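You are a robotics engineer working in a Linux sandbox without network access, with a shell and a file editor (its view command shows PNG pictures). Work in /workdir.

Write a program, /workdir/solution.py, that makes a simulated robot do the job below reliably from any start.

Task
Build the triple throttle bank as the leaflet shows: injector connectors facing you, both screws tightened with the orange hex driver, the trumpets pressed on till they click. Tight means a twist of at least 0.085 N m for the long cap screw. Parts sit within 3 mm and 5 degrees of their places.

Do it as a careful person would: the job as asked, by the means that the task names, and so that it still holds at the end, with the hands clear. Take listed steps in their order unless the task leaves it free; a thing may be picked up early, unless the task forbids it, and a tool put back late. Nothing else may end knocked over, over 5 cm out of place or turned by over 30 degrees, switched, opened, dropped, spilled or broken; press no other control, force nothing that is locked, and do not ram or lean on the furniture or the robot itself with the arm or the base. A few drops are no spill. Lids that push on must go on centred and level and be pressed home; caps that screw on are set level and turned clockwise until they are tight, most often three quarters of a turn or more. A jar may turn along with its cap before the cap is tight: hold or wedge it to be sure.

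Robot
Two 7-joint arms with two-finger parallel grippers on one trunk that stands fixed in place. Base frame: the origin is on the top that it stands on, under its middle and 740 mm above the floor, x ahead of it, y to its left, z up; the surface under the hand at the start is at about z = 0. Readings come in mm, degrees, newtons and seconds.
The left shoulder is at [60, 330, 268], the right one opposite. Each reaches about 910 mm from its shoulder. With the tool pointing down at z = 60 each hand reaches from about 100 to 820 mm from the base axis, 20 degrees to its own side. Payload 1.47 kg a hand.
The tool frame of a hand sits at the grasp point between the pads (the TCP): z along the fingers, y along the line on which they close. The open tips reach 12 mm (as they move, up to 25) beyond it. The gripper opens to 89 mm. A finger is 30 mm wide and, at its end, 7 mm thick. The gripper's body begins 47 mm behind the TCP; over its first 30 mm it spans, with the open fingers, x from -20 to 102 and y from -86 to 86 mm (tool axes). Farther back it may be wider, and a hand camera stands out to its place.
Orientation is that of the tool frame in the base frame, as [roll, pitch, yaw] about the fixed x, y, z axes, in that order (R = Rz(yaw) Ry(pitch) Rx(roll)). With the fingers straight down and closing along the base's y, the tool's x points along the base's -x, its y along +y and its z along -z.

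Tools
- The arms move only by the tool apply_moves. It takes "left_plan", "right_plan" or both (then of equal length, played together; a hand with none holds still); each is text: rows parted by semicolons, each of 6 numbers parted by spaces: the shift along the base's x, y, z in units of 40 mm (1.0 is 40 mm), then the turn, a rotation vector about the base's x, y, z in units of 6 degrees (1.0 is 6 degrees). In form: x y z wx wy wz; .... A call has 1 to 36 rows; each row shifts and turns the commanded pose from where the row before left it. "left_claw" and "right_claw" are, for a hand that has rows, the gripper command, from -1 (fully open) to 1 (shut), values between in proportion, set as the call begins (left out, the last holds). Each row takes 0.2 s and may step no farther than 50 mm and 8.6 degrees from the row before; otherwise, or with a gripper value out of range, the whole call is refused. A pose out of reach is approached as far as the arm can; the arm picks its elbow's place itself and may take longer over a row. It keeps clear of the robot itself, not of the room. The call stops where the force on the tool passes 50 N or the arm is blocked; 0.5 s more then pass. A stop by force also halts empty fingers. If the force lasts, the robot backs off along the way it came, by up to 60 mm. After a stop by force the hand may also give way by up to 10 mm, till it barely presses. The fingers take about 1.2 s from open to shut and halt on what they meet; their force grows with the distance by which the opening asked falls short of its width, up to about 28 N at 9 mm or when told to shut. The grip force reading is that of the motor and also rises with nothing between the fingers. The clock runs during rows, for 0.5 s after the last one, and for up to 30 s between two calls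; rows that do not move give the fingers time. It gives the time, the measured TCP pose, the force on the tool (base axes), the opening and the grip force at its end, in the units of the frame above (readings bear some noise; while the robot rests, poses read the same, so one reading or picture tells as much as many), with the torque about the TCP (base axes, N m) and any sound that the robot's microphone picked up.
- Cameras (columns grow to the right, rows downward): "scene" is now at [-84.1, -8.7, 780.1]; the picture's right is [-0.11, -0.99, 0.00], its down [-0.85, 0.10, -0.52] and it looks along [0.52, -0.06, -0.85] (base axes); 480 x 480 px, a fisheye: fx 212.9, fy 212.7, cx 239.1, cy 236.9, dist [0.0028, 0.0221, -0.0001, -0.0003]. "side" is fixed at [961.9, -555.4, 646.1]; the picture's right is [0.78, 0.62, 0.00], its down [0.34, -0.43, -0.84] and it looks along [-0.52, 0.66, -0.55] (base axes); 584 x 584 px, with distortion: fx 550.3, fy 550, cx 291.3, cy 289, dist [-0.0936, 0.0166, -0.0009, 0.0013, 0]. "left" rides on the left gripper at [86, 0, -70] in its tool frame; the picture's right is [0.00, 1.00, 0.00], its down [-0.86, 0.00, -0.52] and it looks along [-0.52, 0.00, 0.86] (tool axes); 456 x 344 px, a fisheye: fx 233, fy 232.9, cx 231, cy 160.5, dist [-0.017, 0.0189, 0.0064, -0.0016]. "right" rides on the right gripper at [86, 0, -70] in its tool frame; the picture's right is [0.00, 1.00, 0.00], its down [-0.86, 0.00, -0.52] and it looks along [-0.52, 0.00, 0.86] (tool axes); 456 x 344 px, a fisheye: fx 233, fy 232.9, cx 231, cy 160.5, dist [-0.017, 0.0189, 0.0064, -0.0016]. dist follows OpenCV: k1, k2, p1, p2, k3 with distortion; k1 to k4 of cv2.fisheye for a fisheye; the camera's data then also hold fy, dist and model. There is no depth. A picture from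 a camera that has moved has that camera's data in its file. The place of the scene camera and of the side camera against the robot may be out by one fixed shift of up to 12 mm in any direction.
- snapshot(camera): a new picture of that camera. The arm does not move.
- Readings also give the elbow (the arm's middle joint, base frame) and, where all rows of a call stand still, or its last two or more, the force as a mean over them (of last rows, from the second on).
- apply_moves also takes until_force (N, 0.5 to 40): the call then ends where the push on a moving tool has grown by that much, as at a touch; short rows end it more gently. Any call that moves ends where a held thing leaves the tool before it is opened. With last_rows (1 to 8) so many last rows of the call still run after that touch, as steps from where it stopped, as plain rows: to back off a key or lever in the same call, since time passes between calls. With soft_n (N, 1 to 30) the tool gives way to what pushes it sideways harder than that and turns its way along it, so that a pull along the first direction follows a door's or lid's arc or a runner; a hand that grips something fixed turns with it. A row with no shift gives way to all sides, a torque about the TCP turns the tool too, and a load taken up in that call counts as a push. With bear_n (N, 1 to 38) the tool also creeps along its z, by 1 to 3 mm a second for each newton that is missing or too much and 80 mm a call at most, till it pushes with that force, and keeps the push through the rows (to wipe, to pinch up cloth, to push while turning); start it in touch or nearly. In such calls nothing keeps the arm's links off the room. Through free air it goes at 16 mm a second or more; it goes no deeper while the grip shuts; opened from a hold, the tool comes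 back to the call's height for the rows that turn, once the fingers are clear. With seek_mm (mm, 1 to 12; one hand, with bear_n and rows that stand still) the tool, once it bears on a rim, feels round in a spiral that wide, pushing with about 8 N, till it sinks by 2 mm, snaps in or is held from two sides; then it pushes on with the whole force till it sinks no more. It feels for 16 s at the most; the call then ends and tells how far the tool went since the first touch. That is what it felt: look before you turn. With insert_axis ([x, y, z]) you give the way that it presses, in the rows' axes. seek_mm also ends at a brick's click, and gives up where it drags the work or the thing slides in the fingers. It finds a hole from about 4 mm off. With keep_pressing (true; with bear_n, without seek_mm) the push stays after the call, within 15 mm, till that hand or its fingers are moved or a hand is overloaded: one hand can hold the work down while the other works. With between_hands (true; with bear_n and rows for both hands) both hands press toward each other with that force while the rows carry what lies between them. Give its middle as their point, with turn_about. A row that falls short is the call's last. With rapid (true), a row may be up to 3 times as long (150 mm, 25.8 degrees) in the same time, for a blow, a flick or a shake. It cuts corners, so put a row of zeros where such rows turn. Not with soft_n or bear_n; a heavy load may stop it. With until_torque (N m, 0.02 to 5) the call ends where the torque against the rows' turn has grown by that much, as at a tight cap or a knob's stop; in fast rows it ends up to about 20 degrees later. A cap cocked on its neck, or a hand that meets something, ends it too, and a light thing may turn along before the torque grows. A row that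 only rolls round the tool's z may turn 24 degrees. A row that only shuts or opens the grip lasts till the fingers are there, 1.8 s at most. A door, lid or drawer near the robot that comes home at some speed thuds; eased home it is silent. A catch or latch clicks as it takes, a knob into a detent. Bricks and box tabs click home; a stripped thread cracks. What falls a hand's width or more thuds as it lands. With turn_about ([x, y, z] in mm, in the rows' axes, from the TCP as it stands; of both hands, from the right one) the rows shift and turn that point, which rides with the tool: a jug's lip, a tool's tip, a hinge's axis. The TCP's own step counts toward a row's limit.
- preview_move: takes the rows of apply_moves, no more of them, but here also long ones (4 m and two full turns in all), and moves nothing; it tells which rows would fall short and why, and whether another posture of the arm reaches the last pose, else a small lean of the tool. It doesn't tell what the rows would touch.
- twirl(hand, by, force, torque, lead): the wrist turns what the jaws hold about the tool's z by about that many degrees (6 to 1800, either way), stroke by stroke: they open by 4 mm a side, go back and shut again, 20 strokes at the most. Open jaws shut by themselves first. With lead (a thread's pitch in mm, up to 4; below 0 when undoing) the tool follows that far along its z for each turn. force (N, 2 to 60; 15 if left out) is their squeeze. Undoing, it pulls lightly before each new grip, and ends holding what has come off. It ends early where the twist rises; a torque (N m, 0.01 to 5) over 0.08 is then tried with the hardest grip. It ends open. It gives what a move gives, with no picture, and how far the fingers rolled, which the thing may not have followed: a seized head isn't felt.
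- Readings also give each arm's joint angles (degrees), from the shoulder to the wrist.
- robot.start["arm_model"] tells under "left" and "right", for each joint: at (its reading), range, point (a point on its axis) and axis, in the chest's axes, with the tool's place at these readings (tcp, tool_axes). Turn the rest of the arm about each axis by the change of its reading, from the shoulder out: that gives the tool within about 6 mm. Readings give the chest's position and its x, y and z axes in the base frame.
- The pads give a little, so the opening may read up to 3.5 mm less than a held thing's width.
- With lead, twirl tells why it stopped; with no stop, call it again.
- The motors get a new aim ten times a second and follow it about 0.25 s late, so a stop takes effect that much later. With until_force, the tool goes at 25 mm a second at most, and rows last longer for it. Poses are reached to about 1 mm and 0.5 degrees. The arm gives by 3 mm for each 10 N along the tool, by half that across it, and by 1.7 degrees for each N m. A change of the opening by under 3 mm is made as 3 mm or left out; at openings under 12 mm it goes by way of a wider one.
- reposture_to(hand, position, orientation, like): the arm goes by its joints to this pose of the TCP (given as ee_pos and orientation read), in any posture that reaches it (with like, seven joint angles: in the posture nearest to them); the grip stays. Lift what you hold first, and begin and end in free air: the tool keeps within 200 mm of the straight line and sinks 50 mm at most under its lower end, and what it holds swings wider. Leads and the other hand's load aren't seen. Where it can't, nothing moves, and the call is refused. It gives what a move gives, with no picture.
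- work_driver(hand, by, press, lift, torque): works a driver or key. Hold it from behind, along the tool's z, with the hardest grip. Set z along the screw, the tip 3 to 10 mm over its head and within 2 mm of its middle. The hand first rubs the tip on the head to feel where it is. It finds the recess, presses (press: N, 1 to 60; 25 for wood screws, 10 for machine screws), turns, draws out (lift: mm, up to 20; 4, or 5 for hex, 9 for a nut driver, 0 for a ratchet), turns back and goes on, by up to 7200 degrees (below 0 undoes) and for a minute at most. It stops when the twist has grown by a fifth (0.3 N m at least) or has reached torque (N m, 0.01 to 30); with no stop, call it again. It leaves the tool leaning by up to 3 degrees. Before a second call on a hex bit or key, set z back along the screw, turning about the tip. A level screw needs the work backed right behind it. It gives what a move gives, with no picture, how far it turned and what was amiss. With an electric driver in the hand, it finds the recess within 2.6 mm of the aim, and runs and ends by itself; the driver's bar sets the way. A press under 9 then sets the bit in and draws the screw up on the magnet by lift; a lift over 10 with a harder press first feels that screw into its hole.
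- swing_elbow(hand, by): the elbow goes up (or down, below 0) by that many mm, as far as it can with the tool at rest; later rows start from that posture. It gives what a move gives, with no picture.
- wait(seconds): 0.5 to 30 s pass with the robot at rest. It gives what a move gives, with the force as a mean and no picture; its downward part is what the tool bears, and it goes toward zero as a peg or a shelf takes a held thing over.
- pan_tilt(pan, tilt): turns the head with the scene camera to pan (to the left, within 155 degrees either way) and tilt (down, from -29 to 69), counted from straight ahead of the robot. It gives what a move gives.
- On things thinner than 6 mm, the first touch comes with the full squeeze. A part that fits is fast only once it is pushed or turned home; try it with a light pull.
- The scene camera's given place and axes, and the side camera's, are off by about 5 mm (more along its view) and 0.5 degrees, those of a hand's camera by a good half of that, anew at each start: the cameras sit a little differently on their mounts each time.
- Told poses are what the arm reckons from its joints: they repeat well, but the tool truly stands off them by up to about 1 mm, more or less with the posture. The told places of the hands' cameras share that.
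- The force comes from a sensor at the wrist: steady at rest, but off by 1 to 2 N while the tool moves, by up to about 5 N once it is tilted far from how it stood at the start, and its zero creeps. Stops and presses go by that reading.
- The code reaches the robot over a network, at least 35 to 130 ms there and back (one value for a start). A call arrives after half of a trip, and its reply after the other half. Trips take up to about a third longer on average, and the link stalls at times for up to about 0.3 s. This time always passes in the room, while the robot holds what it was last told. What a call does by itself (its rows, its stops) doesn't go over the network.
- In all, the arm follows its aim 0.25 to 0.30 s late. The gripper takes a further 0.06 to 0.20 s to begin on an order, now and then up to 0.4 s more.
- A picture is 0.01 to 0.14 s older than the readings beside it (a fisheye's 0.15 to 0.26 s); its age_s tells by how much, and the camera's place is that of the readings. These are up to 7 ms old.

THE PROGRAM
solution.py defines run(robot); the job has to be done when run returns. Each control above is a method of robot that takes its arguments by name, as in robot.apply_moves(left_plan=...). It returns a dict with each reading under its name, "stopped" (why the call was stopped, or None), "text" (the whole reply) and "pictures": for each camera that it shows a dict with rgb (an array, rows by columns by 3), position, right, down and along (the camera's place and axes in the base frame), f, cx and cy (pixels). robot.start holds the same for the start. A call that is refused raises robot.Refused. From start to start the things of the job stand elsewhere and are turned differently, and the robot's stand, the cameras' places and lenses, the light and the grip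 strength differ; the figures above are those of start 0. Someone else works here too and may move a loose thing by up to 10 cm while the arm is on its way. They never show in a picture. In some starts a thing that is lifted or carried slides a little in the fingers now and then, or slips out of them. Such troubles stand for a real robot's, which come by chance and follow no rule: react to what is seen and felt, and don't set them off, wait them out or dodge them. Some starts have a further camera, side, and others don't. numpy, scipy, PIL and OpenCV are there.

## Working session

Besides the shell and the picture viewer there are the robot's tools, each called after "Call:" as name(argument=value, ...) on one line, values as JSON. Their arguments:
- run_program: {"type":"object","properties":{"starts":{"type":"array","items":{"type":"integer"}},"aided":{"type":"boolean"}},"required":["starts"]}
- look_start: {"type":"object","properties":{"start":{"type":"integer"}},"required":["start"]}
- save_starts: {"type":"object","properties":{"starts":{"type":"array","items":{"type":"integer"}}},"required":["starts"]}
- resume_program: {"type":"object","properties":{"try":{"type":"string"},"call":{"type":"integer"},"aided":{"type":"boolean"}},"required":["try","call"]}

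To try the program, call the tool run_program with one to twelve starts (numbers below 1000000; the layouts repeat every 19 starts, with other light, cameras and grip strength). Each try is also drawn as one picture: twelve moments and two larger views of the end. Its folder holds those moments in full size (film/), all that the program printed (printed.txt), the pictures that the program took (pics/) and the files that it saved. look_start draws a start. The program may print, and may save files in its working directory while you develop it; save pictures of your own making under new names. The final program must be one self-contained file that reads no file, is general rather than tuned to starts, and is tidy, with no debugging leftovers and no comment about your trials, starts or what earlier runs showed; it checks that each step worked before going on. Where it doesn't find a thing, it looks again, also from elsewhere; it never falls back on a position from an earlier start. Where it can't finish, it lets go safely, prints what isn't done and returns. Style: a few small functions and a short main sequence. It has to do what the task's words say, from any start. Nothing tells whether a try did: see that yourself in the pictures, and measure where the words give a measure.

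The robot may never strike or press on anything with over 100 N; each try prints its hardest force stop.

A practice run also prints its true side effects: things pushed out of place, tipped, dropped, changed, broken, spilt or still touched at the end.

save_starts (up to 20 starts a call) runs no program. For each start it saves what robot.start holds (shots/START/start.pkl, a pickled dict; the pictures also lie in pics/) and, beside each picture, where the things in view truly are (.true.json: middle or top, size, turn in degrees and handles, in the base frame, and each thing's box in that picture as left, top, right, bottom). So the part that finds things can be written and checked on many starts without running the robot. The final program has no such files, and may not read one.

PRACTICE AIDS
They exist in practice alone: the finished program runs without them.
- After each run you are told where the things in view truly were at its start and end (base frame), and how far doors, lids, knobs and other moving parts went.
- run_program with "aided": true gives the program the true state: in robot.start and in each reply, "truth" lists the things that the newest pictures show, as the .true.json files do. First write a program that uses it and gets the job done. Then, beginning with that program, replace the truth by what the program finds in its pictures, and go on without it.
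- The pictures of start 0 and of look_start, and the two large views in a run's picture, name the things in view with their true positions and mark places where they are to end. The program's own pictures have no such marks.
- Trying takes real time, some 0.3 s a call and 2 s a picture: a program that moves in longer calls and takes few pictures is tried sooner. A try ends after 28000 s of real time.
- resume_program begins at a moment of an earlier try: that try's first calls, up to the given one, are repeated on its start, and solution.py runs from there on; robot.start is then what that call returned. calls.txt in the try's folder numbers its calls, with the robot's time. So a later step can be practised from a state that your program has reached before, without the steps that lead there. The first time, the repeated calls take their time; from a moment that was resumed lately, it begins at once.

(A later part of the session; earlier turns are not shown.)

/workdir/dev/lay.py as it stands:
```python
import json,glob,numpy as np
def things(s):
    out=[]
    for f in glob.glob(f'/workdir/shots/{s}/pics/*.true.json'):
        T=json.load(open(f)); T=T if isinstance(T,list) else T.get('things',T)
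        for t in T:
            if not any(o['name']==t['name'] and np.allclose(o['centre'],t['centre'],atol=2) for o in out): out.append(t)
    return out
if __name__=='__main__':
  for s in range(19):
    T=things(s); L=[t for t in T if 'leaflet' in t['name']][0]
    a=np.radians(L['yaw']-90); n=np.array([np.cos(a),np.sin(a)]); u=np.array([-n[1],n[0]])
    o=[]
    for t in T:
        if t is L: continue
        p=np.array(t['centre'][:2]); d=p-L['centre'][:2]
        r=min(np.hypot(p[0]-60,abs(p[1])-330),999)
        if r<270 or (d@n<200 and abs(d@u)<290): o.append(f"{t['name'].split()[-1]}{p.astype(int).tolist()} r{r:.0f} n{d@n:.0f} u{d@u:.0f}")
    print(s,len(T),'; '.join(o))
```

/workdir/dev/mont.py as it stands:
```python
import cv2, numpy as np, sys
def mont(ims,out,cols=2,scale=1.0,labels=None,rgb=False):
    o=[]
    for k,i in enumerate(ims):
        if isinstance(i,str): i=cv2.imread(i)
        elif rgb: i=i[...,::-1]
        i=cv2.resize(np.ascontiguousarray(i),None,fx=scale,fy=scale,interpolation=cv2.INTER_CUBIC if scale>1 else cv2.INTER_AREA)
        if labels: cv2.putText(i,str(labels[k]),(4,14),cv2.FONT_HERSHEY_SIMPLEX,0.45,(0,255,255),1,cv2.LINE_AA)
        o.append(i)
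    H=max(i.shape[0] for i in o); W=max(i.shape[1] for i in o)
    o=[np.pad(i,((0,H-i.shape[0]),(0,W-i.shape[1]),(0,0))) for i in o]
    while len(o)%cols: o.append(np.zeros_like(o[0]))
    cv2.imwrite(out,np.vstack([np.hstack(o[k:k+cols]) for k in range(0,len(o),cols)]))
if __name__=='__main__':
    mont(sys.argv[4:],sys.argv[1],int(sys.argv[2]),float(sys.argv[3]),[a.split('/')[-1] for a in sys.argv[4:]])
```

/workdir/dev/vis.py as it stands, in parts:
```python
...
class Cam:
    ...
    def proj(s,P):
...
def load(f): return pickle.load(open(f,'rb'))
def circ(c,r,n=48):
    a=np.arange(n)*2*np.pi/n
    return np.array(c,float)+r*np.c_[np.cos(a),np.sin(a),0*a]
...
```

View /workdir/my/a.png

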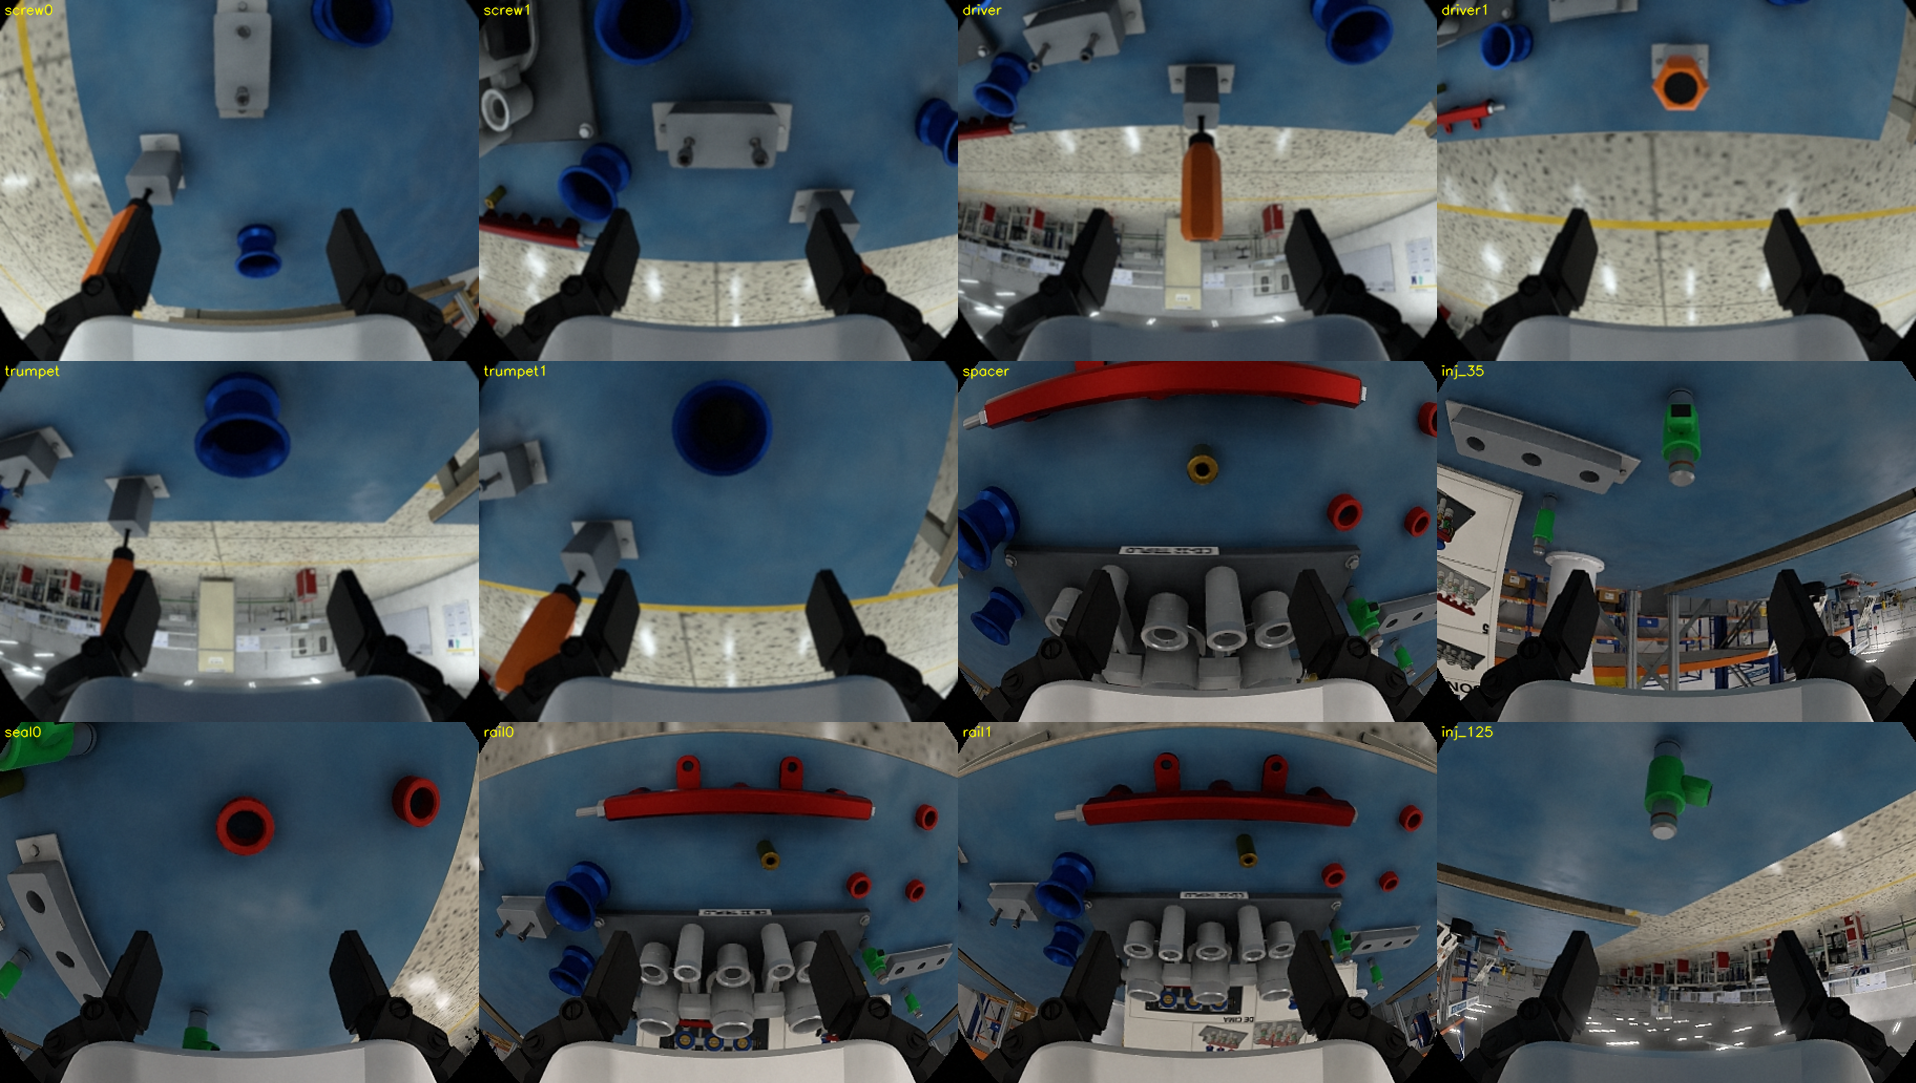

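View /workdir/my/b.png

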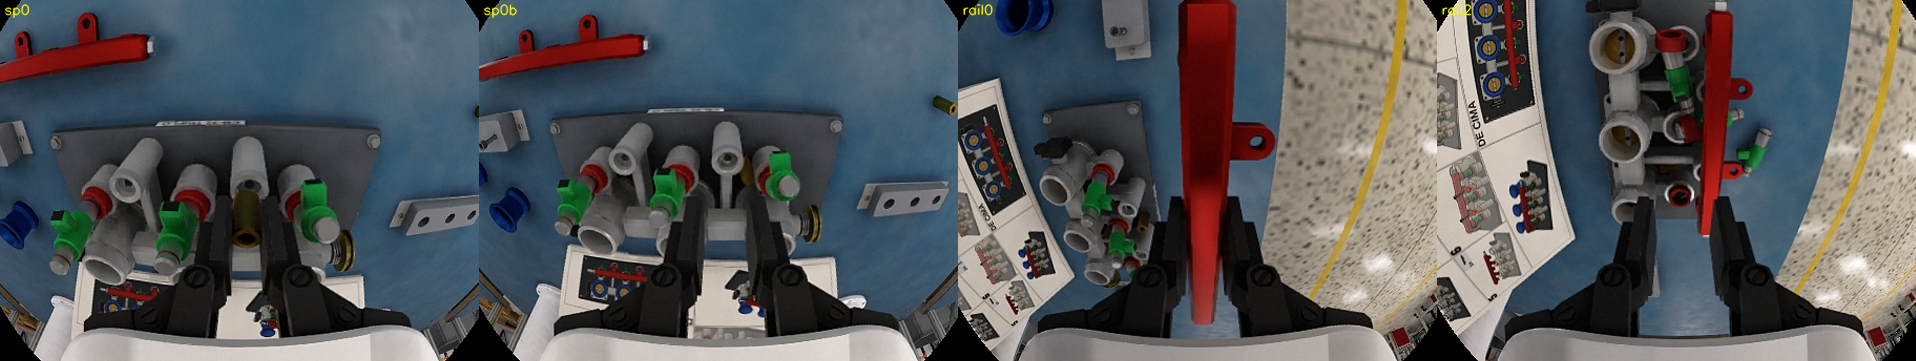

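```bash
cd /workdir && cat > dev/t5.py <<'E'
import sys; sys.path.insert(0,'dev')
from vis import *; from lay import things
np.set_printoptions(precision=2,suppress=True,linewidth=160)
from PIL import Image
pts={}
for s in (0,1,2,3,5,6,7,10,13,14,15,18):
    L=load(f'runs/009_start{s}/log.pkl'); T=things(s); o=[]
    for d in L:
        c=Cam(d); im=d['rgb'].astype(np.float32); R,G,B=im.transpose(2,0,1)
        m=(B>1.3*R)&(G>1.15*R)&(G>25); m[200:]=False
        tab=np.median(im[m],0); w=np.median(im[325:340,180:280].reshape(-1,3),0)
        if d['tag'] in('r560_-100','l560_100'): o.append(f'{tab} {w}')
        F=np.log(im+6)-np.log(tab+6); f=np.dstack([F[...,0]-F[...,1],F[...,2]-F[...,1],F[...,1]])
        def add(k,P):
            uv=c.proj(P); uv=uv[(uv[:,0]>20)&(uv[:,0]<436)&(uv[:,1]>5)&(uv[:,1]<190)].round().astype(int)
            pts.setdefault(k,[]).append(f[uv[:,1],uv[:,0]])
        for t in T:
            p=np.array(t['centre']); n=t['name'].split()[-1]
            if n=='seal': add(n,circ([*p[:2],12],10.3,12))
            if n=='spacer': add(n,circ([*p[:2],30],5.2,8)); add('spside',circ([*p[:2],15],2,6))
            if n=='trumpet': add(n,circ([*p[:2],43],23,16))
            if n=='injector': add(n,circ([*p[:2],30],3,8))
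            if n=='driver': add(n,circ([*p[:2],110],4,8)); y0=p[1]-350; add('plate',np.array([[x,y0+y,8] for x in (470,485) for y in (-125,-115,115,125)])); add('block',np.array([[x,y0+y,30] for x in (482,498) for y in (245,255)]));
            if n=='rail': add(n,circ([*p[:2],25],3,8))
        add('table',np.array([[x,y,0] for x in range(200,650,30) for y in (-660,-630,600,630)]))
    print(s,*o)
for k,v in pts.items():
    v=np.vstack(v); print(k,len(v),*[np.percentile(v[:,i],[5,25,50,75,95]) for i in range(3)])
E
python3 dev/t5.py
```

```text
0 [40. 65. 81.] [173. 168. 161.] [ 52.  87. 110.] [221. 227. 223.]
1 [ 62.  86. 100.] [204. 193. 184.] [ 69.  98. 114.] [228. 221. 210.]
2 [ 66.  98. 117.] [226. 221. 217.] [ 64.  98. 121.] [230. 237. 240.]
3 [ 45.  75. 100.] [191. 191. 198.] [ 49.  79. 101.] [201. 199. 200.]
5 [37. 56. 70.] [114. 104.  94.] [48. 72. 90.] [213. 203. 191.]
6 [ 62.  94. 119.] [242. 240. 241.] [ 58.  86. 108.] [213. 206. 206.]
7 [ 53.  84. 110.] [207. 203. 207.] [ 47.  78. 101.] [181. 183. 184.]
10 [41. 65. 83.] [125. 117. 109.] [35. 59. 78.] [121. 120. 116.]
13 [ 55.  91. 114.] [197. 204. 205.] [49. 79. 99.] [150.5 150.  146. ]
14 [35. 61. 82.] [151. 155. 157.] [38. 64. 85.] [152. 154. 155.]
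15 [ 72. 109. 131.] [247. 246. 241.] [ 57.  87. 105.] [203. 201. 197.]
18 [ 71. 102. 128.] [239. 229. 231.] [ 68. 104. 128.] [245. 246. 245.]
seal 1811 [0.3  0.86 1.38 1.62 2.11] [-0.32 -0.22 -0.13 -0.05  0.02] [-1.99 -1.08 -0.76 -0.39  0.02]
injector 1016 [-1.74 -1.47 -1.18 -0.8   0.04] [-1.2  -1.07 -0.96 -0.82 -0.4 ] [-0.19 -0.01  0.12  0.22  0.33]
spacer 754 [0.13 0.39 0.54 0.65 0.85] [-1.7  -0.97 -0.62 -0.27 -0.06] [-1.05 -0.47 -0.19  0.01  0.3 ]
spside 593 [0.18 0.38 0.54 0.63 0.81] [-1.71 -1.16 -0.96 -0.82 -0.32] [-1.5  -0.9  -0.64 -0.21  0.22]
rail 355 [-0.02  0.29  0.98  1.79  2.22] [-0.29 -0.1  -0.01  0.05  0.17] [-2.35 -1.59 -1.03 -0.48 -0.12]
trumpet 2259 [-0.85 -0.58 -0.37 -0.17  0.13] [0.14 0.49 0.63 0.79 1.05] [-2.18 -1.44 -1.05 -0.7  -0.22]
driver 208 [1.04 1.1  1.17 1.19 1.25] [-1.72 -1.6  -1.53 -1.44 -1.27] [-0.2  -0.02  0.03  0.08  0.2 ]
plate 599 [0.3  0.33 0.35 0.37 0.4 ] [-0.21 -0.18 -0.15 -0.14 -0.11] [-0.44 -0.25 -0.18 -0.11 -0.01]
block 276 [0.34 0.36 0.38 0.4  0.42] [-0.23 -0.2  -0.18 -0.16 -0.14] [-0.18  0.22  0.27  0.32  0.37]
table 1349 [-0.09 -0.03  0.02  0.16  0.48] [-0.34 -0.05 -0.01  0.01  0.03] [-0.32 -0.04  0.    0.06  0.2 ]
```

```bash
cd /workdir && cat > dev/t6.py <<'E'
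import sys; sys.path.insert(0,'dev')
from vis import *
np.set_printoptions(precision=3,suppress=True,linewidth=160)
for f in ('runs/005_start4','runs/005_start17','runs/006_start4'):
  L=load(f+'/log.pkl')
  for h in('left','right'):
    D=[d for d in L if d['cam']==h]
    if len(D)<4: continue
    A=np.vstack([np.c_[d[h+'_R'],np.eye(3)] for d in D]); b=np.concatenate([np.array(d['position'])-d[h+'_pos'] for d in D])
    A=np.vstack([A,[0,0,0,0,0,1]]); b=np.r_[b,0]
    x=np.linalg.lstsq(A,b,rcond=None)[0]; r=(A@x-b)[:-1].reshape(-1,3)
    Q=Rot.from_matrix([d[h+'_R'].T@Cam(d).M0 for d in D]); m=Q.mean()
    print(f,h,len(D),x,'res',r.std(0),'rot',(Q*m.inv()).as_rotvec(degrees=True).std(0),m.as_rotvec(degrees=True))
print({k:v for k,v in L[-1].items() if k not in('rgb','truth')})
for s in range(0,19,4):
    S=load(f'shots/{s}/start.pkl')
    for h in('left','right'):
        R=Rot.from_euler('xyz',S[h+'_orientation'],degrees=True).as_matrix(); d=S['pictures'][h]
        print(s,h,R.T@(np.array(d['position'])-S[h+'_ee_pos']),d['f'],d['cx'],d['cy'],d['rgb'].shape)
E
python3 dev/t6.py
```

```text
runs/005_start4 left 7 [ 86.239   0.053 -69.593  -0.023   0.745  -0.   ] res [0.123 0.076 0.068] rot [0.028 0.028 0.023] [-24.393 -24.416  87.625]
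runs/005_start4 right 20 [ 86.227   0.036 -69.986   0.286  -0.45    0.027] res [0.164 0.171 0.177] rot [0.036 0.036 0.033] [-24.395 -24.415  87.609]
runs/005_start17 left 7 [ 86.284   0.045 -69.555   0.387   0.523   0.002] res [0.174 0.107 0.152] rot [0.054 0.041 0.035] [-24.375 -24.41   87.601]
runs/005_start17 right 20 [ 86.206   0.034 -70.085  -0.086  -0.536  -0.006] res [0.105 0.155 0.135] rot [0.032 0.033 0.036] [-24.421 -24.403  87.609]
runs/006_start4 right 9 [ 86.161  -0.098 -70.056   0.246  -0.571   0.   ] res [0.135 0.153 0.177] rot [0.021 0.024 0.024] [-24.408 -24.41   87.613]
{'position': array([537.2,  54. , 171.1]), 'right': array([-0.005, -1.   ,  0.002]), 'down': array([-0.856,  0.005,  0.517]), 'along': array([-0.517,  0.001, -0.856]), 'f': 233.0, 'cx': 231.0, 'cy': 160.5, 'fy': 232.9, 'dist': array([-0.017,  0.019,  0.006, -0.002]), 'model': 'fisheye', 'age_s': 0.228, 'tag': 'seal2b', 'cam': 'right', 'left_pos': array([449.7, 450.5, 331.3]), 'left_R': array([[ 0.   , -1.   ,  0.003],
       [-1.   , -0.   ,  0.   ],
       [ 0.   , -0.003, -1.   ]]), 'left_w': 88.8, 'left_q': [30.9, -19.3, -40.5, 114.4, -12.6, 80.6, -96.0], 'right_pos': array([450.9,  55. , 101.4]), 'right_R': array([[ 1.   , -0.005, -0.   ],
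       [-0.005, -1.   , -0.002],
       [ 0.   ,  0.002, -1.   ]]), 'right_w': 33.1, 'right_q': [53.7, 23.7, -10.1, 107.9, 5.3, 48.9, 41.2]}
0 left [ 87.2  -0.5 -69.7] 233.0 231.0 160.5 (344, 456, 3)
0 right [ 85.922   0.478 -69.751] 233.0 231.0 160.5 (344, 456, 3)
4 left [ 86.122   0.921 -69.548] 233.0 231.0 160.5 (344, 456, 3)
4 right [ 86.223  -0.522 -70.149] 233.0 231.0 160.5 (344, 456, 3)
8 left [ 86.001  -0.25  -69.4  ] 233.0 231.0 160.5 (344, 456, 3)
8 right [ 86.7     0.149 -70.1  ] 233.0 231.0 160.5 (344, 456, 3)
12 left [ 86.5   0.6 -69.4] 233.0 231.0 160.5 (344, 456, 3)
12 right [ 85.778  -0.4   -69.95 ] 233.0 231.0 160.5 (344, 456, 3)
16 left [ 86.    0.8 -69.7] 233.0 231.0 160.5 (344, 456, 3)
16 right [ 86.221  -0.672 -69.849] 233.0 231.0 160.5 (344, 456, 3)
```

```bash
mkdir -p /workdir/src && cd /workdir && cat > src/a_geometry.py <<'E'
"""Builds the triple throttle bank: seals, injectors, spacers, rail, screws, trumpets.

Poses are 4 x 4 matrices in the base frame; lengths are in mm, angles in degrees.
"""
from collections import namedtuple
from itertools import product

import cv2
import numpy as np
from numpy.linalg import inv, norm
from scipy.spatial.transform import Rotation


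class Trouble(Exception):
    """A step that did not work."""


# ---------------------------------------------------------------- geometry

def pose(x=0, y=0, z=0, rx=0, ry=0, rz=0):
    """A shift and a turn (as a rotation vector)."""
    T = np.eye(4)
    T[:3, :3] = cv2.Rodrigues(np.radians([float(rx), ry, rz]))[0]
    T[:3, 3] = x, y, z
    return T


def apply(T, points):
    return np.asarray(points, float) @ T[:3, :3].T + T[:3, 3]


def place(T):
    return T[:3, 3]


def heading(T):
    return np.degrees(np.arctan2(T[1, 0], T[0, 0]))


def turn_between(a, b):
    """The rotation vector, in base axes, that turns pose a into pose b."""
    return Rotation.from_matrix(b[:3, :3] @ a[:3, :3].T).as_rotvec(degrees=True)


def wrap(angle):
    return (angle + 180) % 360 - 180


def circle(r, z, x=0, y=0, n=24):
    a = np.arange(n) * 2 * np.pi / n
    return np.c_[x + r * np.cos(a), y + r * np.sin(a), np.full(n, z)]


def tube(r, z0, z1, x=0, y=0, n=24):
    return np.vstack([circle(r, z0, x, y, n), circle(r, z1, x, y, n)])


def block(xs, ys, zs):
    return np.array(list(product(xs, ys, zs)), float)


def rim(r, z, x=0, y=0, bright_inside=True):
    """A round edge as pairs of points, with its brighter side to the left."""
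    points = circle(r, z, x, y, int(12 + 1.5 * r))[::1 if bright_inside else -1]
    return np.stack([points, np.roll(points, -1, 0)], 1)


E
cat > src/c_vision.py <<'E'
# ---------------------------------------------------------------- pictures

class View:
    """A hand camera's picture, white-balanced on the bench top."""

    def __init__(self, picture, arm):
        self.arm, self.tool = arm, arm.tool
        self.focal = np.array([picture["f"], picture["fy"]])
        self.centre = np.array([picture["cx"], picture["cy"]])
        self.bend = np.r_[picture["dist"][::-1], 1]
        self.told = pose(*picture["position"])
        axes = np.array([picture[k] for k in ("right", "down", "along")], float).T
        self.told[:3, :3] = Rotation.from_matrix(axes).as_matrix()
        rgb = cv2.GaussianBlur(picture["rgb"].astype(np.float32), (0, 0), 0.7)
        r, g, b = np.moveaxis(rgb, 2, 0)
        bench = (b > 1.3 * r) & (g > 1.15 * r) & (b < 1.55 * g) & (g > 25)
        self.rgb = rgb * np.float32(BENCH_RGB / np.median(rgb[bench], 0)) if bench.any() else rgb
        level = np.log(self.rgb + 6)
        self.tint = level[..., ::2] - level[..., 1:2]
        rows, columns = np.indices(r.shape)
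        lens = np.hypot(columns - self.centre[0], rows - self.centre[1]) < 1.05 * self.focal[0]
        hand = self.draw([block(*b) for b in hand_boxes(arm.width)[:-2]], self.tool)
        self.clear = cv2.erode(np.uint8(lens & ~hand & (rows < 0.85 * len(r))), np.ones((5, 5)),
                               borderValue=0) > 0

    @property
    def eye(self):
        return self.told @ self.arm.lens_fix

    def project(self, points):
        p = apply(inv(self.eye), points)
        r = np.hypot(p[..., 0], p[..., 1]) + 1e-9
        angle = np.arctan2(r, p[..., 2])
        scale = angle * np.polyval(self.bend, np.minimum(angle, 1.3) ** 2) / r
        return p[..., :2] * scale[..., None] * self.focal + self.centre

    def on_level(self, pixel, z):
        """Where the ray through a pixel meets the height z."""
        d = (pixel - self.centre) / self.focal
        angle = r = norm(d) + 1e-9
        for _ in range(6):
            angle = r / np.polyval(self.bend, angle ** 2)
        ray = self.eye[:3, :3] @ np.r_[np.sin(angle) * d / r, np.cos(angle)]
        return place(self.eye) + ray * (z - self.eye[2, 3]) / min(ray[2], -1e-3)

    def mask(self, colour):
        low, high = COLOURS[colour][1:]
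        return (cv2.inRange(self.tint, low, high) > 0) & self.clear

    def channel(self, colour):
        return self.rgb @ np.float32(COLOURS[colour][0])

    def draw(self, solids, T):
        canvas = np.zeros(self.rgb.shape[:2], np.uint8)
        for solid in solids:
            corners = np.int32(self.project(apply(T, solid)) * 8)
            cv2.fillConvexPoly(canvas, cv2.convexHull(corners), 1, shift=3)
        return canvas > 0

    def outline(self, solids, T, hiding=()):
        """The silhouette of convex solids as pairs of points in their own frame."""
        edges = []
        for solid in solids:
            corners = np.float32(self.project(apply(T, solid)))
            order = cv2.convexHull(corners, clockwise=True, returnPoints=False)[:, 0]
            for i, j in zip(order, np.roll(order, -1)):
                run = np.linspace(solid[i], solid[j], 2 + int(norm(corners[i] - corners[j]) / 3))
                edges += zip(run, run[1:])
        edges = np.array(edges)
        pixel, outward = self.edge_pixels(apply(T, edges))
        return edges[sample(self.draw([*solids, *hiding], T), pixel + 2.5 * outward) < 0.5]

    def edge_pixels(self, edges):
        """Each edge's middle in the picture and the way to its darker side."""
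        along = self.project(edges[:, 1]) - self.project(edges[:, 0])
        along /= norm(along, axis=1, keepdims=True) + 1e-9
        return self.project(edges.mean(1)), along[:, ::-1] * [-1, 1]


def sample(image, pixels):
    pixels = np.float32(pixels)
    flat = pixels.ndim == 2
    values = cv2.remap(np.float32(image), pixels[None] if flat else pixels, None, cv2.INTER_LINEAR)
    return values[0] if flat else values


def nearest_edges(image, pixel, outward, reach):
    """How far outward the picture falls most steeply, and how steeply."""
    steps = np.arange(-reach - 1, reach + 1.01, 0.5)
    profile = sample(image, pixel[:, None] + steps[:, None] * outward[:, None])
    slope, steps = profile[:, :-2] - profile[:, 2:], steps[2:-2]
    before, here, after = slope[:, :-2], slope[:, 1:-1], slope[:, 2:]
    peaks = np.where((here >= before) & (here > after), np.maximum(here, 0), 0)
    best = np.arange(len(pixel)), (peaks * np.exp(-0.5 * (steps / reach) ** 2)).argmax(1)
    fine = 0.25 * (before - after)[best] / np.minimum((before - 2 * here + after)[best], -1e-6)
    return steps[best[1]] + np.clip(fine, -0.5, 0.5), peaks[best]


def fit(views, edges_of, colour, T, freedom, axes=None, reach=6, lens=0):
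    """Moves the pose T till its edges lie on those in the pictures.

    freedom is the spread allowed in each shift and turn about axes; with lens, the camera's
    mount is fitted too. Returns the pose and the share of edges that were found.
    """
    axes = pose(*place(T)) if axes is None else axes
    spread = np.r_[freedom, np.multiply(lens, [4, 4, 4, 1, 1, 1]), 0.3] + 1e-5
    images, total = [view.channel(colour) for view in views], np.zeros(13)
    for reach in np.round(2 * np.geomspace(reach, 2, 7)) / 2:
        rows = []
        for view, image in zip(views, images):
            edges = apply(T, edges_of(view, T))
            if len(edges) == 0:
                continue
            pixel, outward = view.edge_pixels(edges)
            points = edges.mean(1)
            pull = np.stack([((view.project(points + e) - pixel) * outward).sum(1) * 10
                             for e in 0.1 * np.eye(3)], 1)
            own, camera = (np.c_[pull @ F[:3, :3],
                                 np.radians(np.cross(points - place(F), pull) @ F[:3, :3])]
                           for F in (axes, view.eye))
            offset, strength = nearest_edges(image, pixel, outward, reach)
            table = np.c_[own, -camera, np.ones(len(own)), offset - total[12], strength]
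            rows += list(table[sample(view.clear, pixel) > 0.9])
        if len(rows) < 8:
            return T, 0.0
        rows = np.array(rows)
        J, offset, strength = rows[:, :13], rows[:, 13], rows[:, 14]
        strength = np.clip(strength / max(2, 0.6 * np.percentile(strength, 75)), 0, 1)
        weight = 3 * strength / (1 + (offset / (0.4 * reach)) ** 2) ** 2
        step = np.linalg.solve(J.T @ (J * weight[:, None]) + np.diag(spread ** -2),
                               J.T @ (weight * offset) - total / spread ** 2)
        total += step
        T = axes @ pose(*step[:6]) @ inv(axes) @ T
        if lens:
            views[0].arm.lens_fix = views[0].arm.lens_fix @ pose(*step[6:12])
    return T, np.mean((strength > 0.4) & (abs(offset) < 1.2))


def overlap(a, b):
    return np.count_nonzero(a & b) / max(1, np.count_nonzero(a | b))


def centroid(mask):
    m = cv2.moments(np.uint8(mask), True)
    return np.array([m["m10"], m["m01"]]) / max(1, m["m00"])


def blobs(view, colour):
    """The patches of a colour, with their holes filled."""
    mask = cv2.morphologyEx(np.uint8(view.mask(colour)), cv2.MORPH_CLOSE, np.ones((3, 3)))
    for contour in cv2.findContours(mask, cv2.RETR_EXTERNAL, cv2.CHAIN_APPROX_SIMPLE)[0]:
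        if cv2.contourArea(contour) > 25:
            yield cv2.drawContours(np.zeros_like(mask), [contour], 0, 1, -1) > 0


def recognise(view, kind, blob):
    """The resting pose in which a part best covers a patch, and how well it does."""
    best, middle = (0, None), np.vstack(kind.solids).mean(0)
    pixel = centroid(blob)
    for T in kind.rests:
        z = apply(T, middle)[2]
        seen = view.on_level(pixel, z)
        T = pose(*(seen - apply(T, middle))) @ T
        drawn = view.draw(kind.solids, T)
        if not 0.4 < np.count_nonzero(blob) / max(1, np.count_nonzero(drawn)) < 1.8:
            continue
        T = pose(*(seen - view.on_level(centroid(drawn), z))) @ T
        best = max(best, (overlap(blob, view.draw(kind.solids, T)), T), key=lambda b: b[0])
    return best


E
cat > src/b_things.py <<'E'
# ---------------------------------------------------------------- the things

BENCH_RGB = np.array([54, 82, 100])
# The mix of R, G, B that brings a colour out, and its bounds in (log R/G, log B/G).
COLOURS = {
    "red": ((1, -1, 0), (0.5, -0.5), (9, 0.7)),
    "green": ((-0.4, 1, -0.6), (-9, -9), (-0.5, -0.25)),
    "brass": ((0.5, 0.5, -1), (-0.25, -9), (0.5, -0.35)),
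    "blue": ((0, -1.2, 1), (-9, 0.42), (0.2, 9)),
    "orange": ((1, 0, -1), (0.45, -9), (9, -0.7)),
    "grey": ((0.33, 0.33, 0.33), (-0.16, -0.16), (0.16, 0.16)),
    "bench": (None, (-0.6, 0.03), (-0.2, 0.33)),
}

Kind = namedtuple("Kind", "name colour solids hiding rests")


def standing(turns=1):
    return [pose(rz=a) for a in np.arange(turns) * 360 / turns]


SEAL = Kind("seal", "red", [tube(12.5, 0, 12)], [], standing())
INJECTOR = Kind("injector", "green", [tube(9.75, 20, 50), block((0, 24), (-7, 7), (33, 47))],
                [tube(6, 50, 68)], standing(18))
SPACER = Kind("spacer", "brass", [tube(7.3, 0, 30)], [], standing())
RAIL = Kind("rail", "red",
            [block((-9, 9), (y, y + 25), (14, 32)) for y in range(-100, 100, 25)]
            + [tube(11, 0, 14, 0, y) for y in (-80, 0, 80)]
            + [np.vstack([tube(8, 0, 5, 25, y), block([0], (y - 8, y + 8), (0, 5))]) for y in (-40, 40)],
            [], standing(48))
TRUMPET = Kind("trumpet", "blue", [tube(24, 0, 14), tube(20, 14, 40), tube(27, 42, 46)], [], standing())
DRIVER = Kind("driver", "orange", [tube(15.5, 75, 152, n=6)], [], standing(9))

SEATS = [(0, y) for y in (-80, 0, 80)]
POSTS = [(25, y) for y in (-40, 40)]
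BORES = [(-50, y) for y in (-80, 0, 80)]
BODY_EDGES = np.vstack(
    [rim(16.6, 49, *at) for at in SEATS] + [rim(8.1, 44, *at, False) for at in SEATS]
    + [rim(11.6, 66, *at) for at in POSTS] + [rim(2.85, 59, *at, False) for at in POSTS]
    + [rim(20.55, 83.5, *at) for at in BORES] + [rim(16.7, 83.5, *at, False) for at in BORES])


def reach_of_tips(width):
    """How far the finger tips stand beyond the TCP at an opening."""
    return np.sqrt(55 ** 2 - (width / 2 - 8.9) ** 2) - 30


def hand_boxes(width):
    """The fingers, their links, the gripper's body and the camera, in tool axes."""
    tip, half, boxes = reach_of_tips(width), width / 2, []
    for side in (-1, 1):
        boxes += [((-15, 15), sorted([side * half, side * (half + 8)]), (tip - 14, tip)),
                  ((-15, 15), sorted([side * half, side * (half + 15)]), (tip - 45, tip - 14)),
                  ((-15, 15), sorted([side * half, side * (half + 40)]), (-77, tip - 45))]
    return boxes + [((-62, 38), (-52, 52), (-150, -47)), ((38, 104), (-18, 18), (-150, -68))]


E
cat > dev/build.py <<'E'
import glob
open('/workdir/dev/sol.py','w').write(''.join(open(f).read() for f in sorted(glob.glob('/workdir/src/*.py'))).rstrip()+'\n')
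E
cat > dev/off.py <<'E'
import sys,pickle; sys.path.insert(0,'/workdir/dev')
import build
from sol import *
from mont import mont
from lay import things
np.set_printoptions(precision=2,suppress=True,linewidth=170)
def load(f): return pickle.load(open(f,'rb'))
class FakeArm:
    def __init__(s): s.lens_fix=np.eye(4)
def views(f):
    arms={'left':FakeArm(),'right':FakeArm()}; out=[]
    for d in load(f):
        h=d['cam']
        if h not in arms: continue
        a=arms[h]; a.tool=pose(*d[h+'_pos']); a.tool[:3,:3]=d[h+'_R']; a.width=d[h+'_w']
        v=View(d,a); v.tag=d['tag']; v.hand=h; out.append(v)
    return out
def show(v,pts=None,scale=4,gain=1.5,pad=14,box=None):
    im=cv2.resize(np.clip(v.rgb*gain,0,255).astype(np.uint8),None,fx=scale,fy=scale,interpolation=cv2.INTER_CUBIC)
    if pts is not None and len(pts):
        uv=v.project(pts)
        for u,w in (uv+.5)*scale-.5: cv2.circle(im,(int(round(u)),int(round(w))),1,(255,255,0),-1)
        if box is None: box=np.r_[np.maximum(uv.min(0)-pad,0),uv.max(0)+pad].astype(int)
    if box is not None and len(box): im=im[box[1]*scale:box[3]*scale,box[0]*scale:box[2]*scale]
    return im
E
cat > dev/t7.py <<'E'
from off import *
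import time
V=views('runs/003_start0/log.pkl'); G={v.tag:v for v in V}
for h in('right','left'):
    B=[v for v in V if v.hand==h and v.tag.startswith('body')]
    t=time.time(); T,q=fit(B,lambda v,T:BODY_EDGES,'grey',pose(450,75),(9,9,0,0,0,3),reach=7,lens=1)
    T,q=fit(B,lambda v,T:BODY_EDGES,'grey',T,(9,9,0,0,0,3),reach=3,lens=1)
    print(h,place(T),heading(T),q,place(B[0].arm.lens_fix),turn_between(np.eye(4),B[0].arm.lens_fix),time.time()-t)
    print(np.array([place(fit([v],lambda v,T:BODY_EDGES,'grey',T,(9,9,0,0,0,0),reach=3)[0])[:2]-place(T)[:2] for v in B]).T)
ims=[]
for K,tags in ((SEAL,['seal0','seal1']),(SPACER,['spacer']),(INJECTOR,['inj_-55','inj_35','inj_125']),(RAIL,['rail0']),(TRUMPET,['trumpet','trumpet1']),(DRIVER,['driver','driver1'])):
    for t in tags:
        v=G[t]; C=[recognise(v,K,b) for b in blobs(v,K.colour)]; C=[c for c in C if c[0]>0.4]
        if not C: print(t,'none'); continue
        s,T=min(C,key=lambda c:norm(v.project(place(c[1]))-[230,100]))
        T2,q=fit([v],lambda v,T:v.outline(K.solids,T,K.hiding),K.colour,T,(5,5,0,0,0,10*(len(K.rests)>1)))
        print(t,round(s,2),place(T),heading(T).round(),place(T2),heading(T2).round(1),round(q,2))
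        ims.append(show(v,apply(T2,v.outline(K.solids,T2,K.hiding).mean(1)),4))
mont([i for i in ims if i.shape[1]<800],'my/a.png',5,1,rgb=True)
mont([i for i in ims if i.shape[1]>=800],'my/b.png',1,1,rgb=True)
E
python3 dev/t7.py
```

```text
right [449.86  75.06   0.  ] 0.10776367355359966 0.8875755909840571 [-1.61  1.7  -0.95] [-0.03 -0.02 -0.11] 0.22500324249267578
[[ 0.03  0.17 -0.15 -0.41  0.21  0.62 -0.1  -0.49 -0.46  0.11  0.13  0.26  0.06  0.31 -0.36]
 [-0.01 -0.08  0.07  0.31  0.18 -0.26  0.5  -0.2   0.1  -0.5  -0.31 -0.14  0.22 -0.08  0.82]]
left [448.97  74.27   0.  ] 0.7113468070360607 0.7874747474747474 [-1.41 -0.11 -3.15] [-0.52  0.54 -0.92] 0.07723712921142578
[[ 0.01  0.91 -0.48  0.17  0.04]
 [-0.84  1.42  0.02 -0.31  0.53]]
seal0 0.97 [ 518.69 -141.19    0.  ] 0.0 [ 518.7  -141.21   -0.  ] -0.0 0.99
seal1 0.91 [ 518.36 -139.97    0.  ] 0.0 [ 518.2  -140.03   -0.  ] 0.0 1.0
spacer 0.69 [557.82  49.53   0.  ] 0.0 [560.12  49.55  -0.  ] 0.0 0.59
inj_-55 0.81 [440.64 -86.09   0.  ] -40.0 [439.73 -85.68  -0.  ] -27.8 0.78
inj_35 0.63 [ 477.67 -303.86   -0.  ] 40.0 [ 478.48 -302.58    0.  ] 36.8 0.7
inj_125 0.69 [ 477.84 -301.88    0.  ] 40.0 [ 480.07 -303.38    0.  ] 46.4 0.7
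rail0 0.88 [606.13  71.53  -0.  ] 0.0 [606.47  71.07  -0.  ] 0.5 0.55
trumpet 0.96 [469.06 531.98   0.  ] 0.0 [469.68 532.04  -0.  ] 0.0 0.91
trumpet1 0.96 [471.28 532.6    0.  ] 0.0 [471.66 532.59  -0.  ] 0.0 1.0
driver 0.81 [589.7  423.45   0.  ] 0.0 [585.25 425.72   0.  ] 26.2 0.76
driver1 0.67 [569.99 423.47   0.  ] 40.0 [569.42 423.73  -0.  ] 30.9 0.86
```

View /workdir/my/a.png

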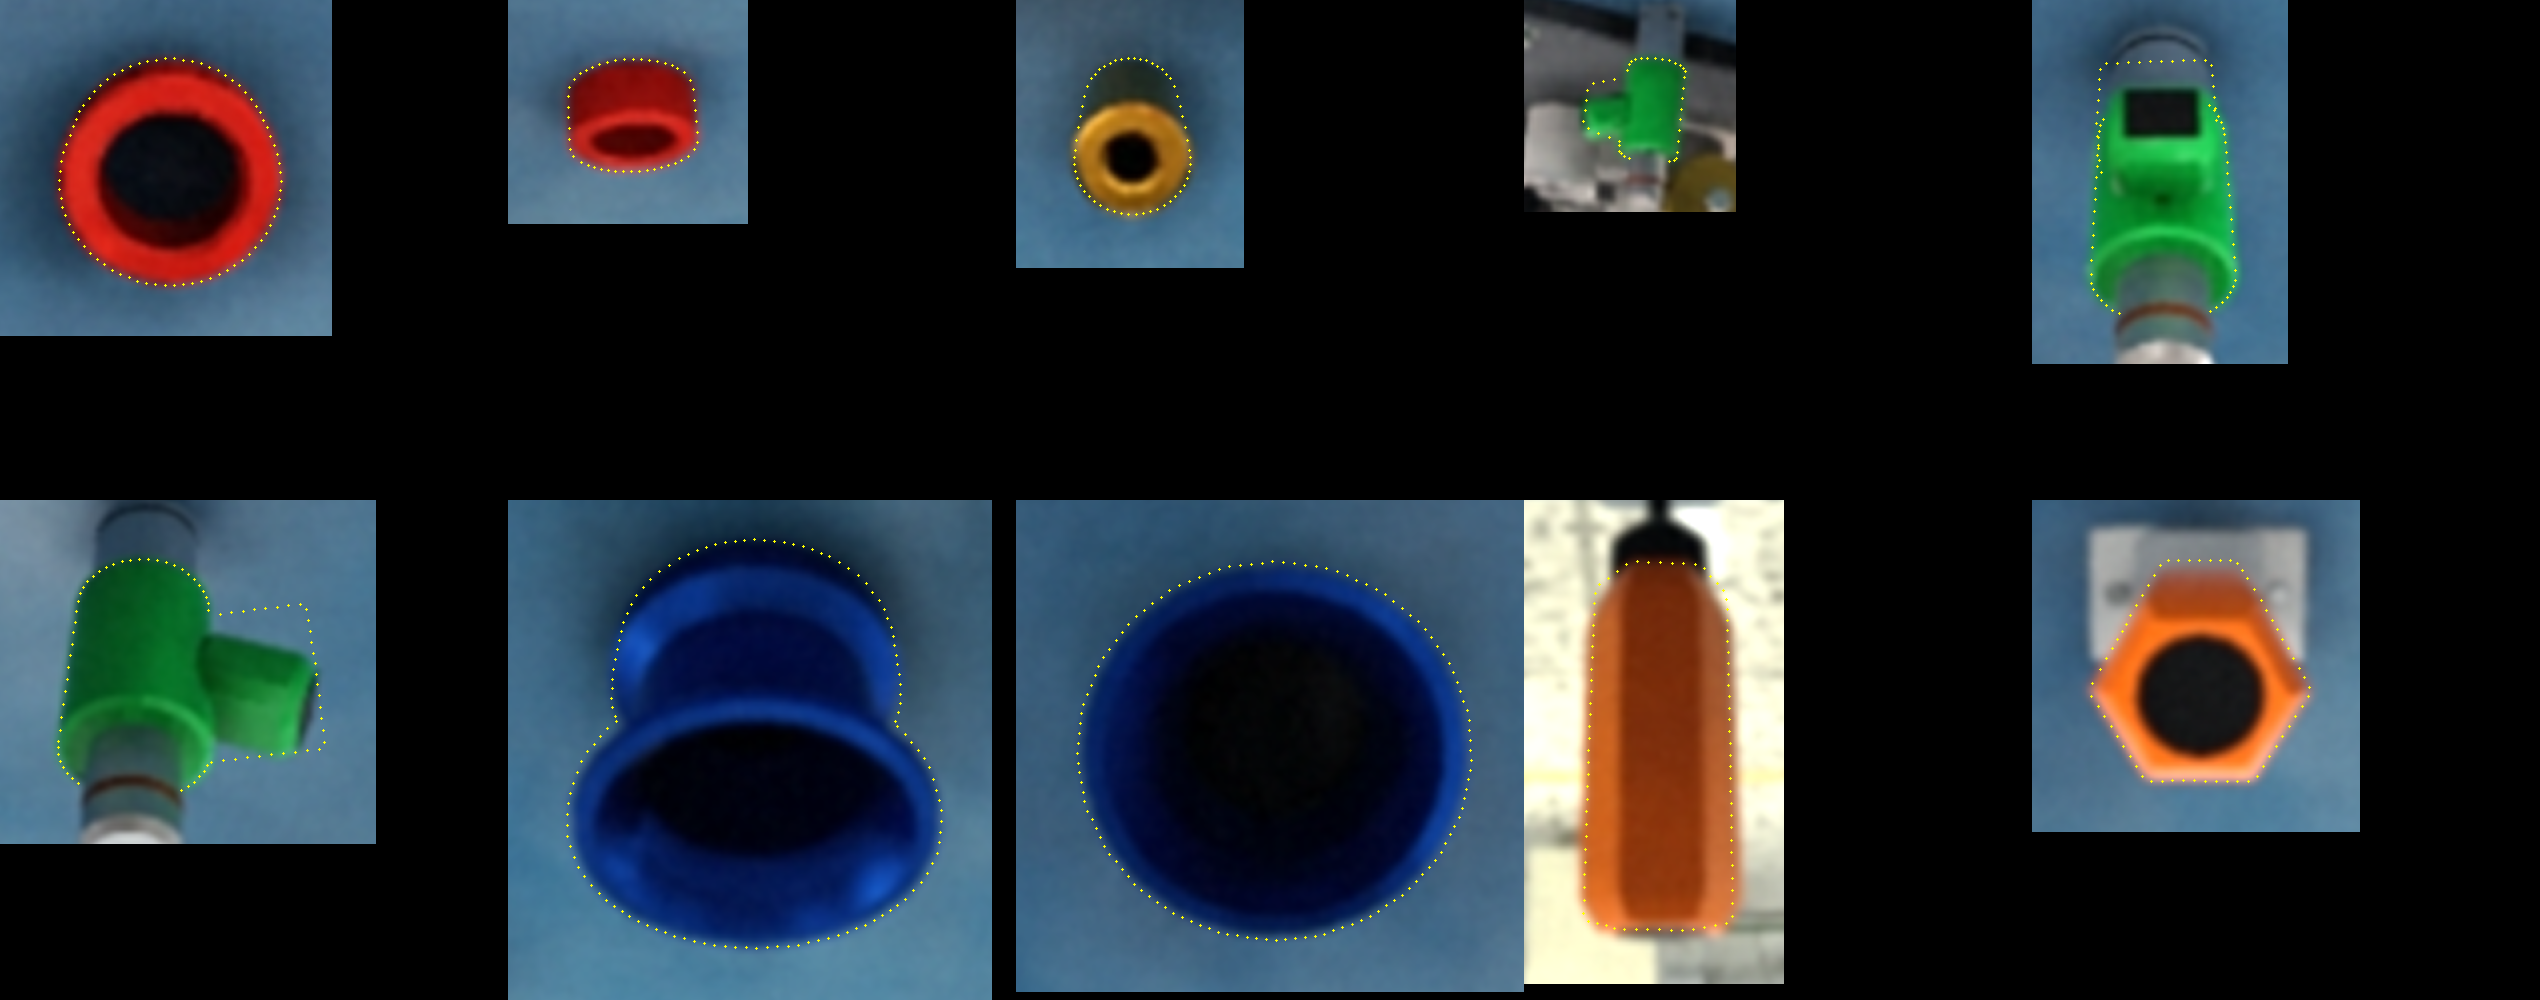

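View /workdir/my/b.png

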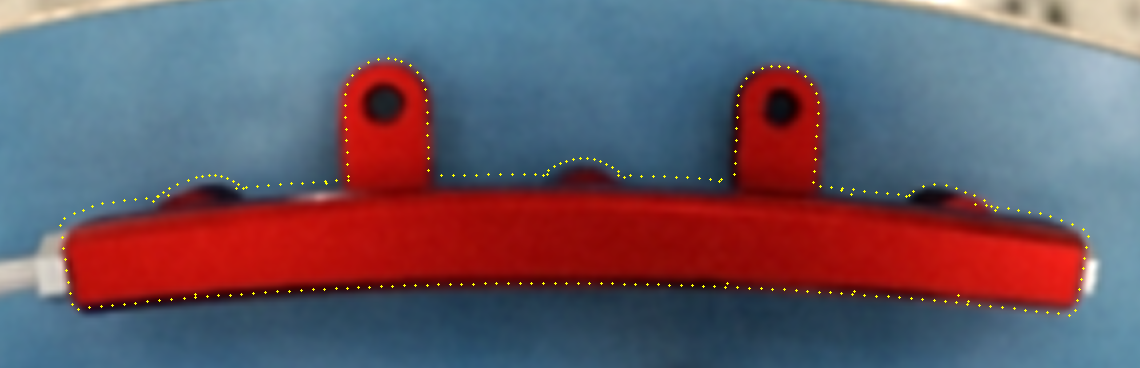

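```bash
cd /workdir && cat > src/d_search.py <<'E'
# ---------------------------------------------------------------- finding things on the bench

CELL = 2.0
GRID = np.stack(np.meshgrid(np.arange(100, 700, CELL), np.arange(-660, 660, CELL), indexing="ij"), -1)


def flatten(view, image, z):
    """A picture laid out on the grid at the height z."""
    return sample(image * view.clear, view.project(np.dstack([GRID, np.full(GRID.shape[:2], z)])))


def best_pose(layers, headings):
    """The place and heading at which the spots of all layers score highest."""
    best = (-np.inf, None)
    for a in headings:
        score = sum(np.roll(image, -np.rint(apply(pose(rz=a), [*spot, 0])[:2] / CELL).astype(int), (0, 1))
                    for image, spots in layers for spot in spots)
        at = np.unravel_index(score.argmax(), score.shape)
        best = max(best, (score[at], pose(*GRID[at], rz=a)), key=lambda b: b[0])
    return best


def ring_response(flat, rings):
    """How strongly the grid shows rings of (radius, weight) round each cell."""
    distance = CELL * np.hypot(*np.mgrid[-14:15, -14:15])
    bands = [(abs(distance - r) < 1.6, weight) for r, weight in rings]
    return cv2.filter2D(flat, -1, sum(weight * band / band.sum() for band, weight in bands))


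def fit_body(views, T, freedom=(9, 9, 0, 0, 0, 3), **options):
    return fit(views, lambda view, T: BODY_EDGES, "grey", T, freedom, **options)


def find_body(views):
    """The throttle body, known by the bright rims of its bores, seats and posts."""
    found = []
    for view in views:
        grey, layers = view.channel("grey") * view.mask("grey"), []
        for z, r, spots in ((83.5, 18.6, BORES), (49, 14, SEATS), (66, 9.5, POSTS)):
            response = ring_response(flatten(view, grey, z), ((r, 1), (r - 6, -0.5), (r + 6, -0.5)))
            layers.append((np.minimum(cv2.dilate(response, np.ones((2, 2))), 40), spots))
        score, T = best_pose(layers, range(0, 360, 3))
        found.append((score, *fit_body([view], T, reach=3)))
    score, T, share = max(found, key=lambda f: f[0] * f[2])
    return T if share > 0.45 else None


def find_leaflet(views, bare):
    """The leaflet, known by its white front edge and the bare bench round it."""
    white = sum(flatten(view, view.mask("grey") & (view.channel("grey") > 110), 0) for view in views)
    inside = np.float32(np.minimum(white, 1) - 2 * bare)
    front, side = np.linspace(-204, 204, 14), np.linspace(-20, 90, 4)
    layers = [(inside, [(91, y) for y in front] + list(product(side, (-205, 205)))),
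              (np.float32(bare), [(101, y) for y in front] + list(product(side, (-215, 215))))]
    layers = [(cv2.blur(image, (4, 4)), spots) for image, spots in layers]
    rough = heading(best_pose(layers, range(-60, 61, 4))[1])
    score, T = best_pose(layers, rough + np.arange(-3, 3.1))
    return T if score > 22 else None


def on_bench(view, blob):
    """Whether a patch is wholly in view and borders on the bare bench."""
    near = (cv2.dilate(np.uint8(blob), np.ones((9, 9))) > 0) & ~blob
    return view.clear[near].mean() > 0.9 and view.mask("bench")[near].mean() > 0.2


E
cat > dev/t8.py <<'E'
from off import *
import time
for s in (0,1,2,3,5,6,7,10,13,14,15,18):
    V=views(f'runs/009_start{s}/log.pkl'); T=things(s); t0=time.time()
    y0=[t for t in T if 'driver' in t['name']][0]['centre'][1]-350; Lf=[t for t in T if 'leaflet' in t['name']][0]
    o=f'{s}:'
    for W in (V[:4],V[4:]):
        B=find_body(W); o+=f' body {None if B is None else (place(B)[:2]-[450,y0]).round(),round(heading(B),1)}'
    for W in (V[:4],V):
        bare=np.max([flatten(v,v.mask('bench'),0) for v in W],0)>0.5
        L=find_leaflet(W,bare); o+=f' leaf {None if L is None else ((place(L)[:2]-Lf["centre"][:2]).round(),round(heading(L)+90-Lf["yaw"]))}'
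    print(o.replace('array','').replace('np.float64',''),round(time.time()-t0,1))
    if s in (0,10,15): cv2.imwrite(f'my/m{s}.png',np.uint8(bare[::-1,::-1])*255)
mont([f'my/m{s}.png' for s in (0,10,15)],'my/a.png',3,1)
E
python3 dev/t8.py
```

```text
0: body (([ 2., -2.]), (0.1)) body (([-0.,  0.]), (-0.3)) leaf (([ 3., -3.]), 0) leaf (([3., 7.]), 1) 1.5
1: body (([2., 0.]), (-0.4)) body (([4., 4.]), (0.1)) leaf (([6., 2.]), -1) leaf (([4., 4.]), -1) 1.3
2: body (([-2.,  2.]), (-0.1)) body (([-0.,  4.]), (-0.2)) leaf (([0., 2.]), -1) leaf (([-2.,  6.]), -1) 1.3
3: body (([ 3., -1.]), (-0.5)) body (([-2.,  8.]), (-0.2)) leaf (([13.,  7.]), -3) leaf (([11., 17.]), -3) 1.3
5: body (([0., 3.]), (-0.2)) body (([-2., -2.]), (0.1)) leaf (([-1.,  6.]), 0) leaf (([-1.,  4.]), 0) 1.3
6: body (([ 1., -3.]), (-0.2)) body (([-3.,  3.]), (-0.2)) leaf (([ 3., -2.]), 0) leaf (([-1.,  0.]), 0) 1.3
7: body (([-0.,  1.]), (0.1)) body (([2., 2.]), (0.2)) leaf (([ 1., -2.]), 0) leaf (([3., 0.]), 0) 1.3
10: body (([-2., -2.]), (-0.1)) body (([2., 3.]), (0.0)) leaf (([-2.,  1.]), 0) leaf (([-2.,  5.]), 0) 1.4
13: body (([-2., -1.]), (-0.2)) body (([-1., -5.]), (-0.2)) leaf (([-1., -2.]), 0) leaf (([-1., -2.]), 0) 1.4
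14: body (([-1., -4.]), (0.5)) body (([ 2., -2.]), (-0.4)) leaf (([ 0., -4.]), 0) leaf (([ 0., -2.]), 0) 1.4
15: body (([ 1., -0.]), (0.2)) body (([-2.,  0.]), (-0.2)) leaf (([17., -1.]), -3) leaf (([9., 3.]), -2) 1.4
18: body (([-2.,  0.]), (0.2)) body (([1., 2.]), (0.3)) leaf (([-1., -3.]), 0) leaf (([-1.,  1.]), 1) 1.4
```

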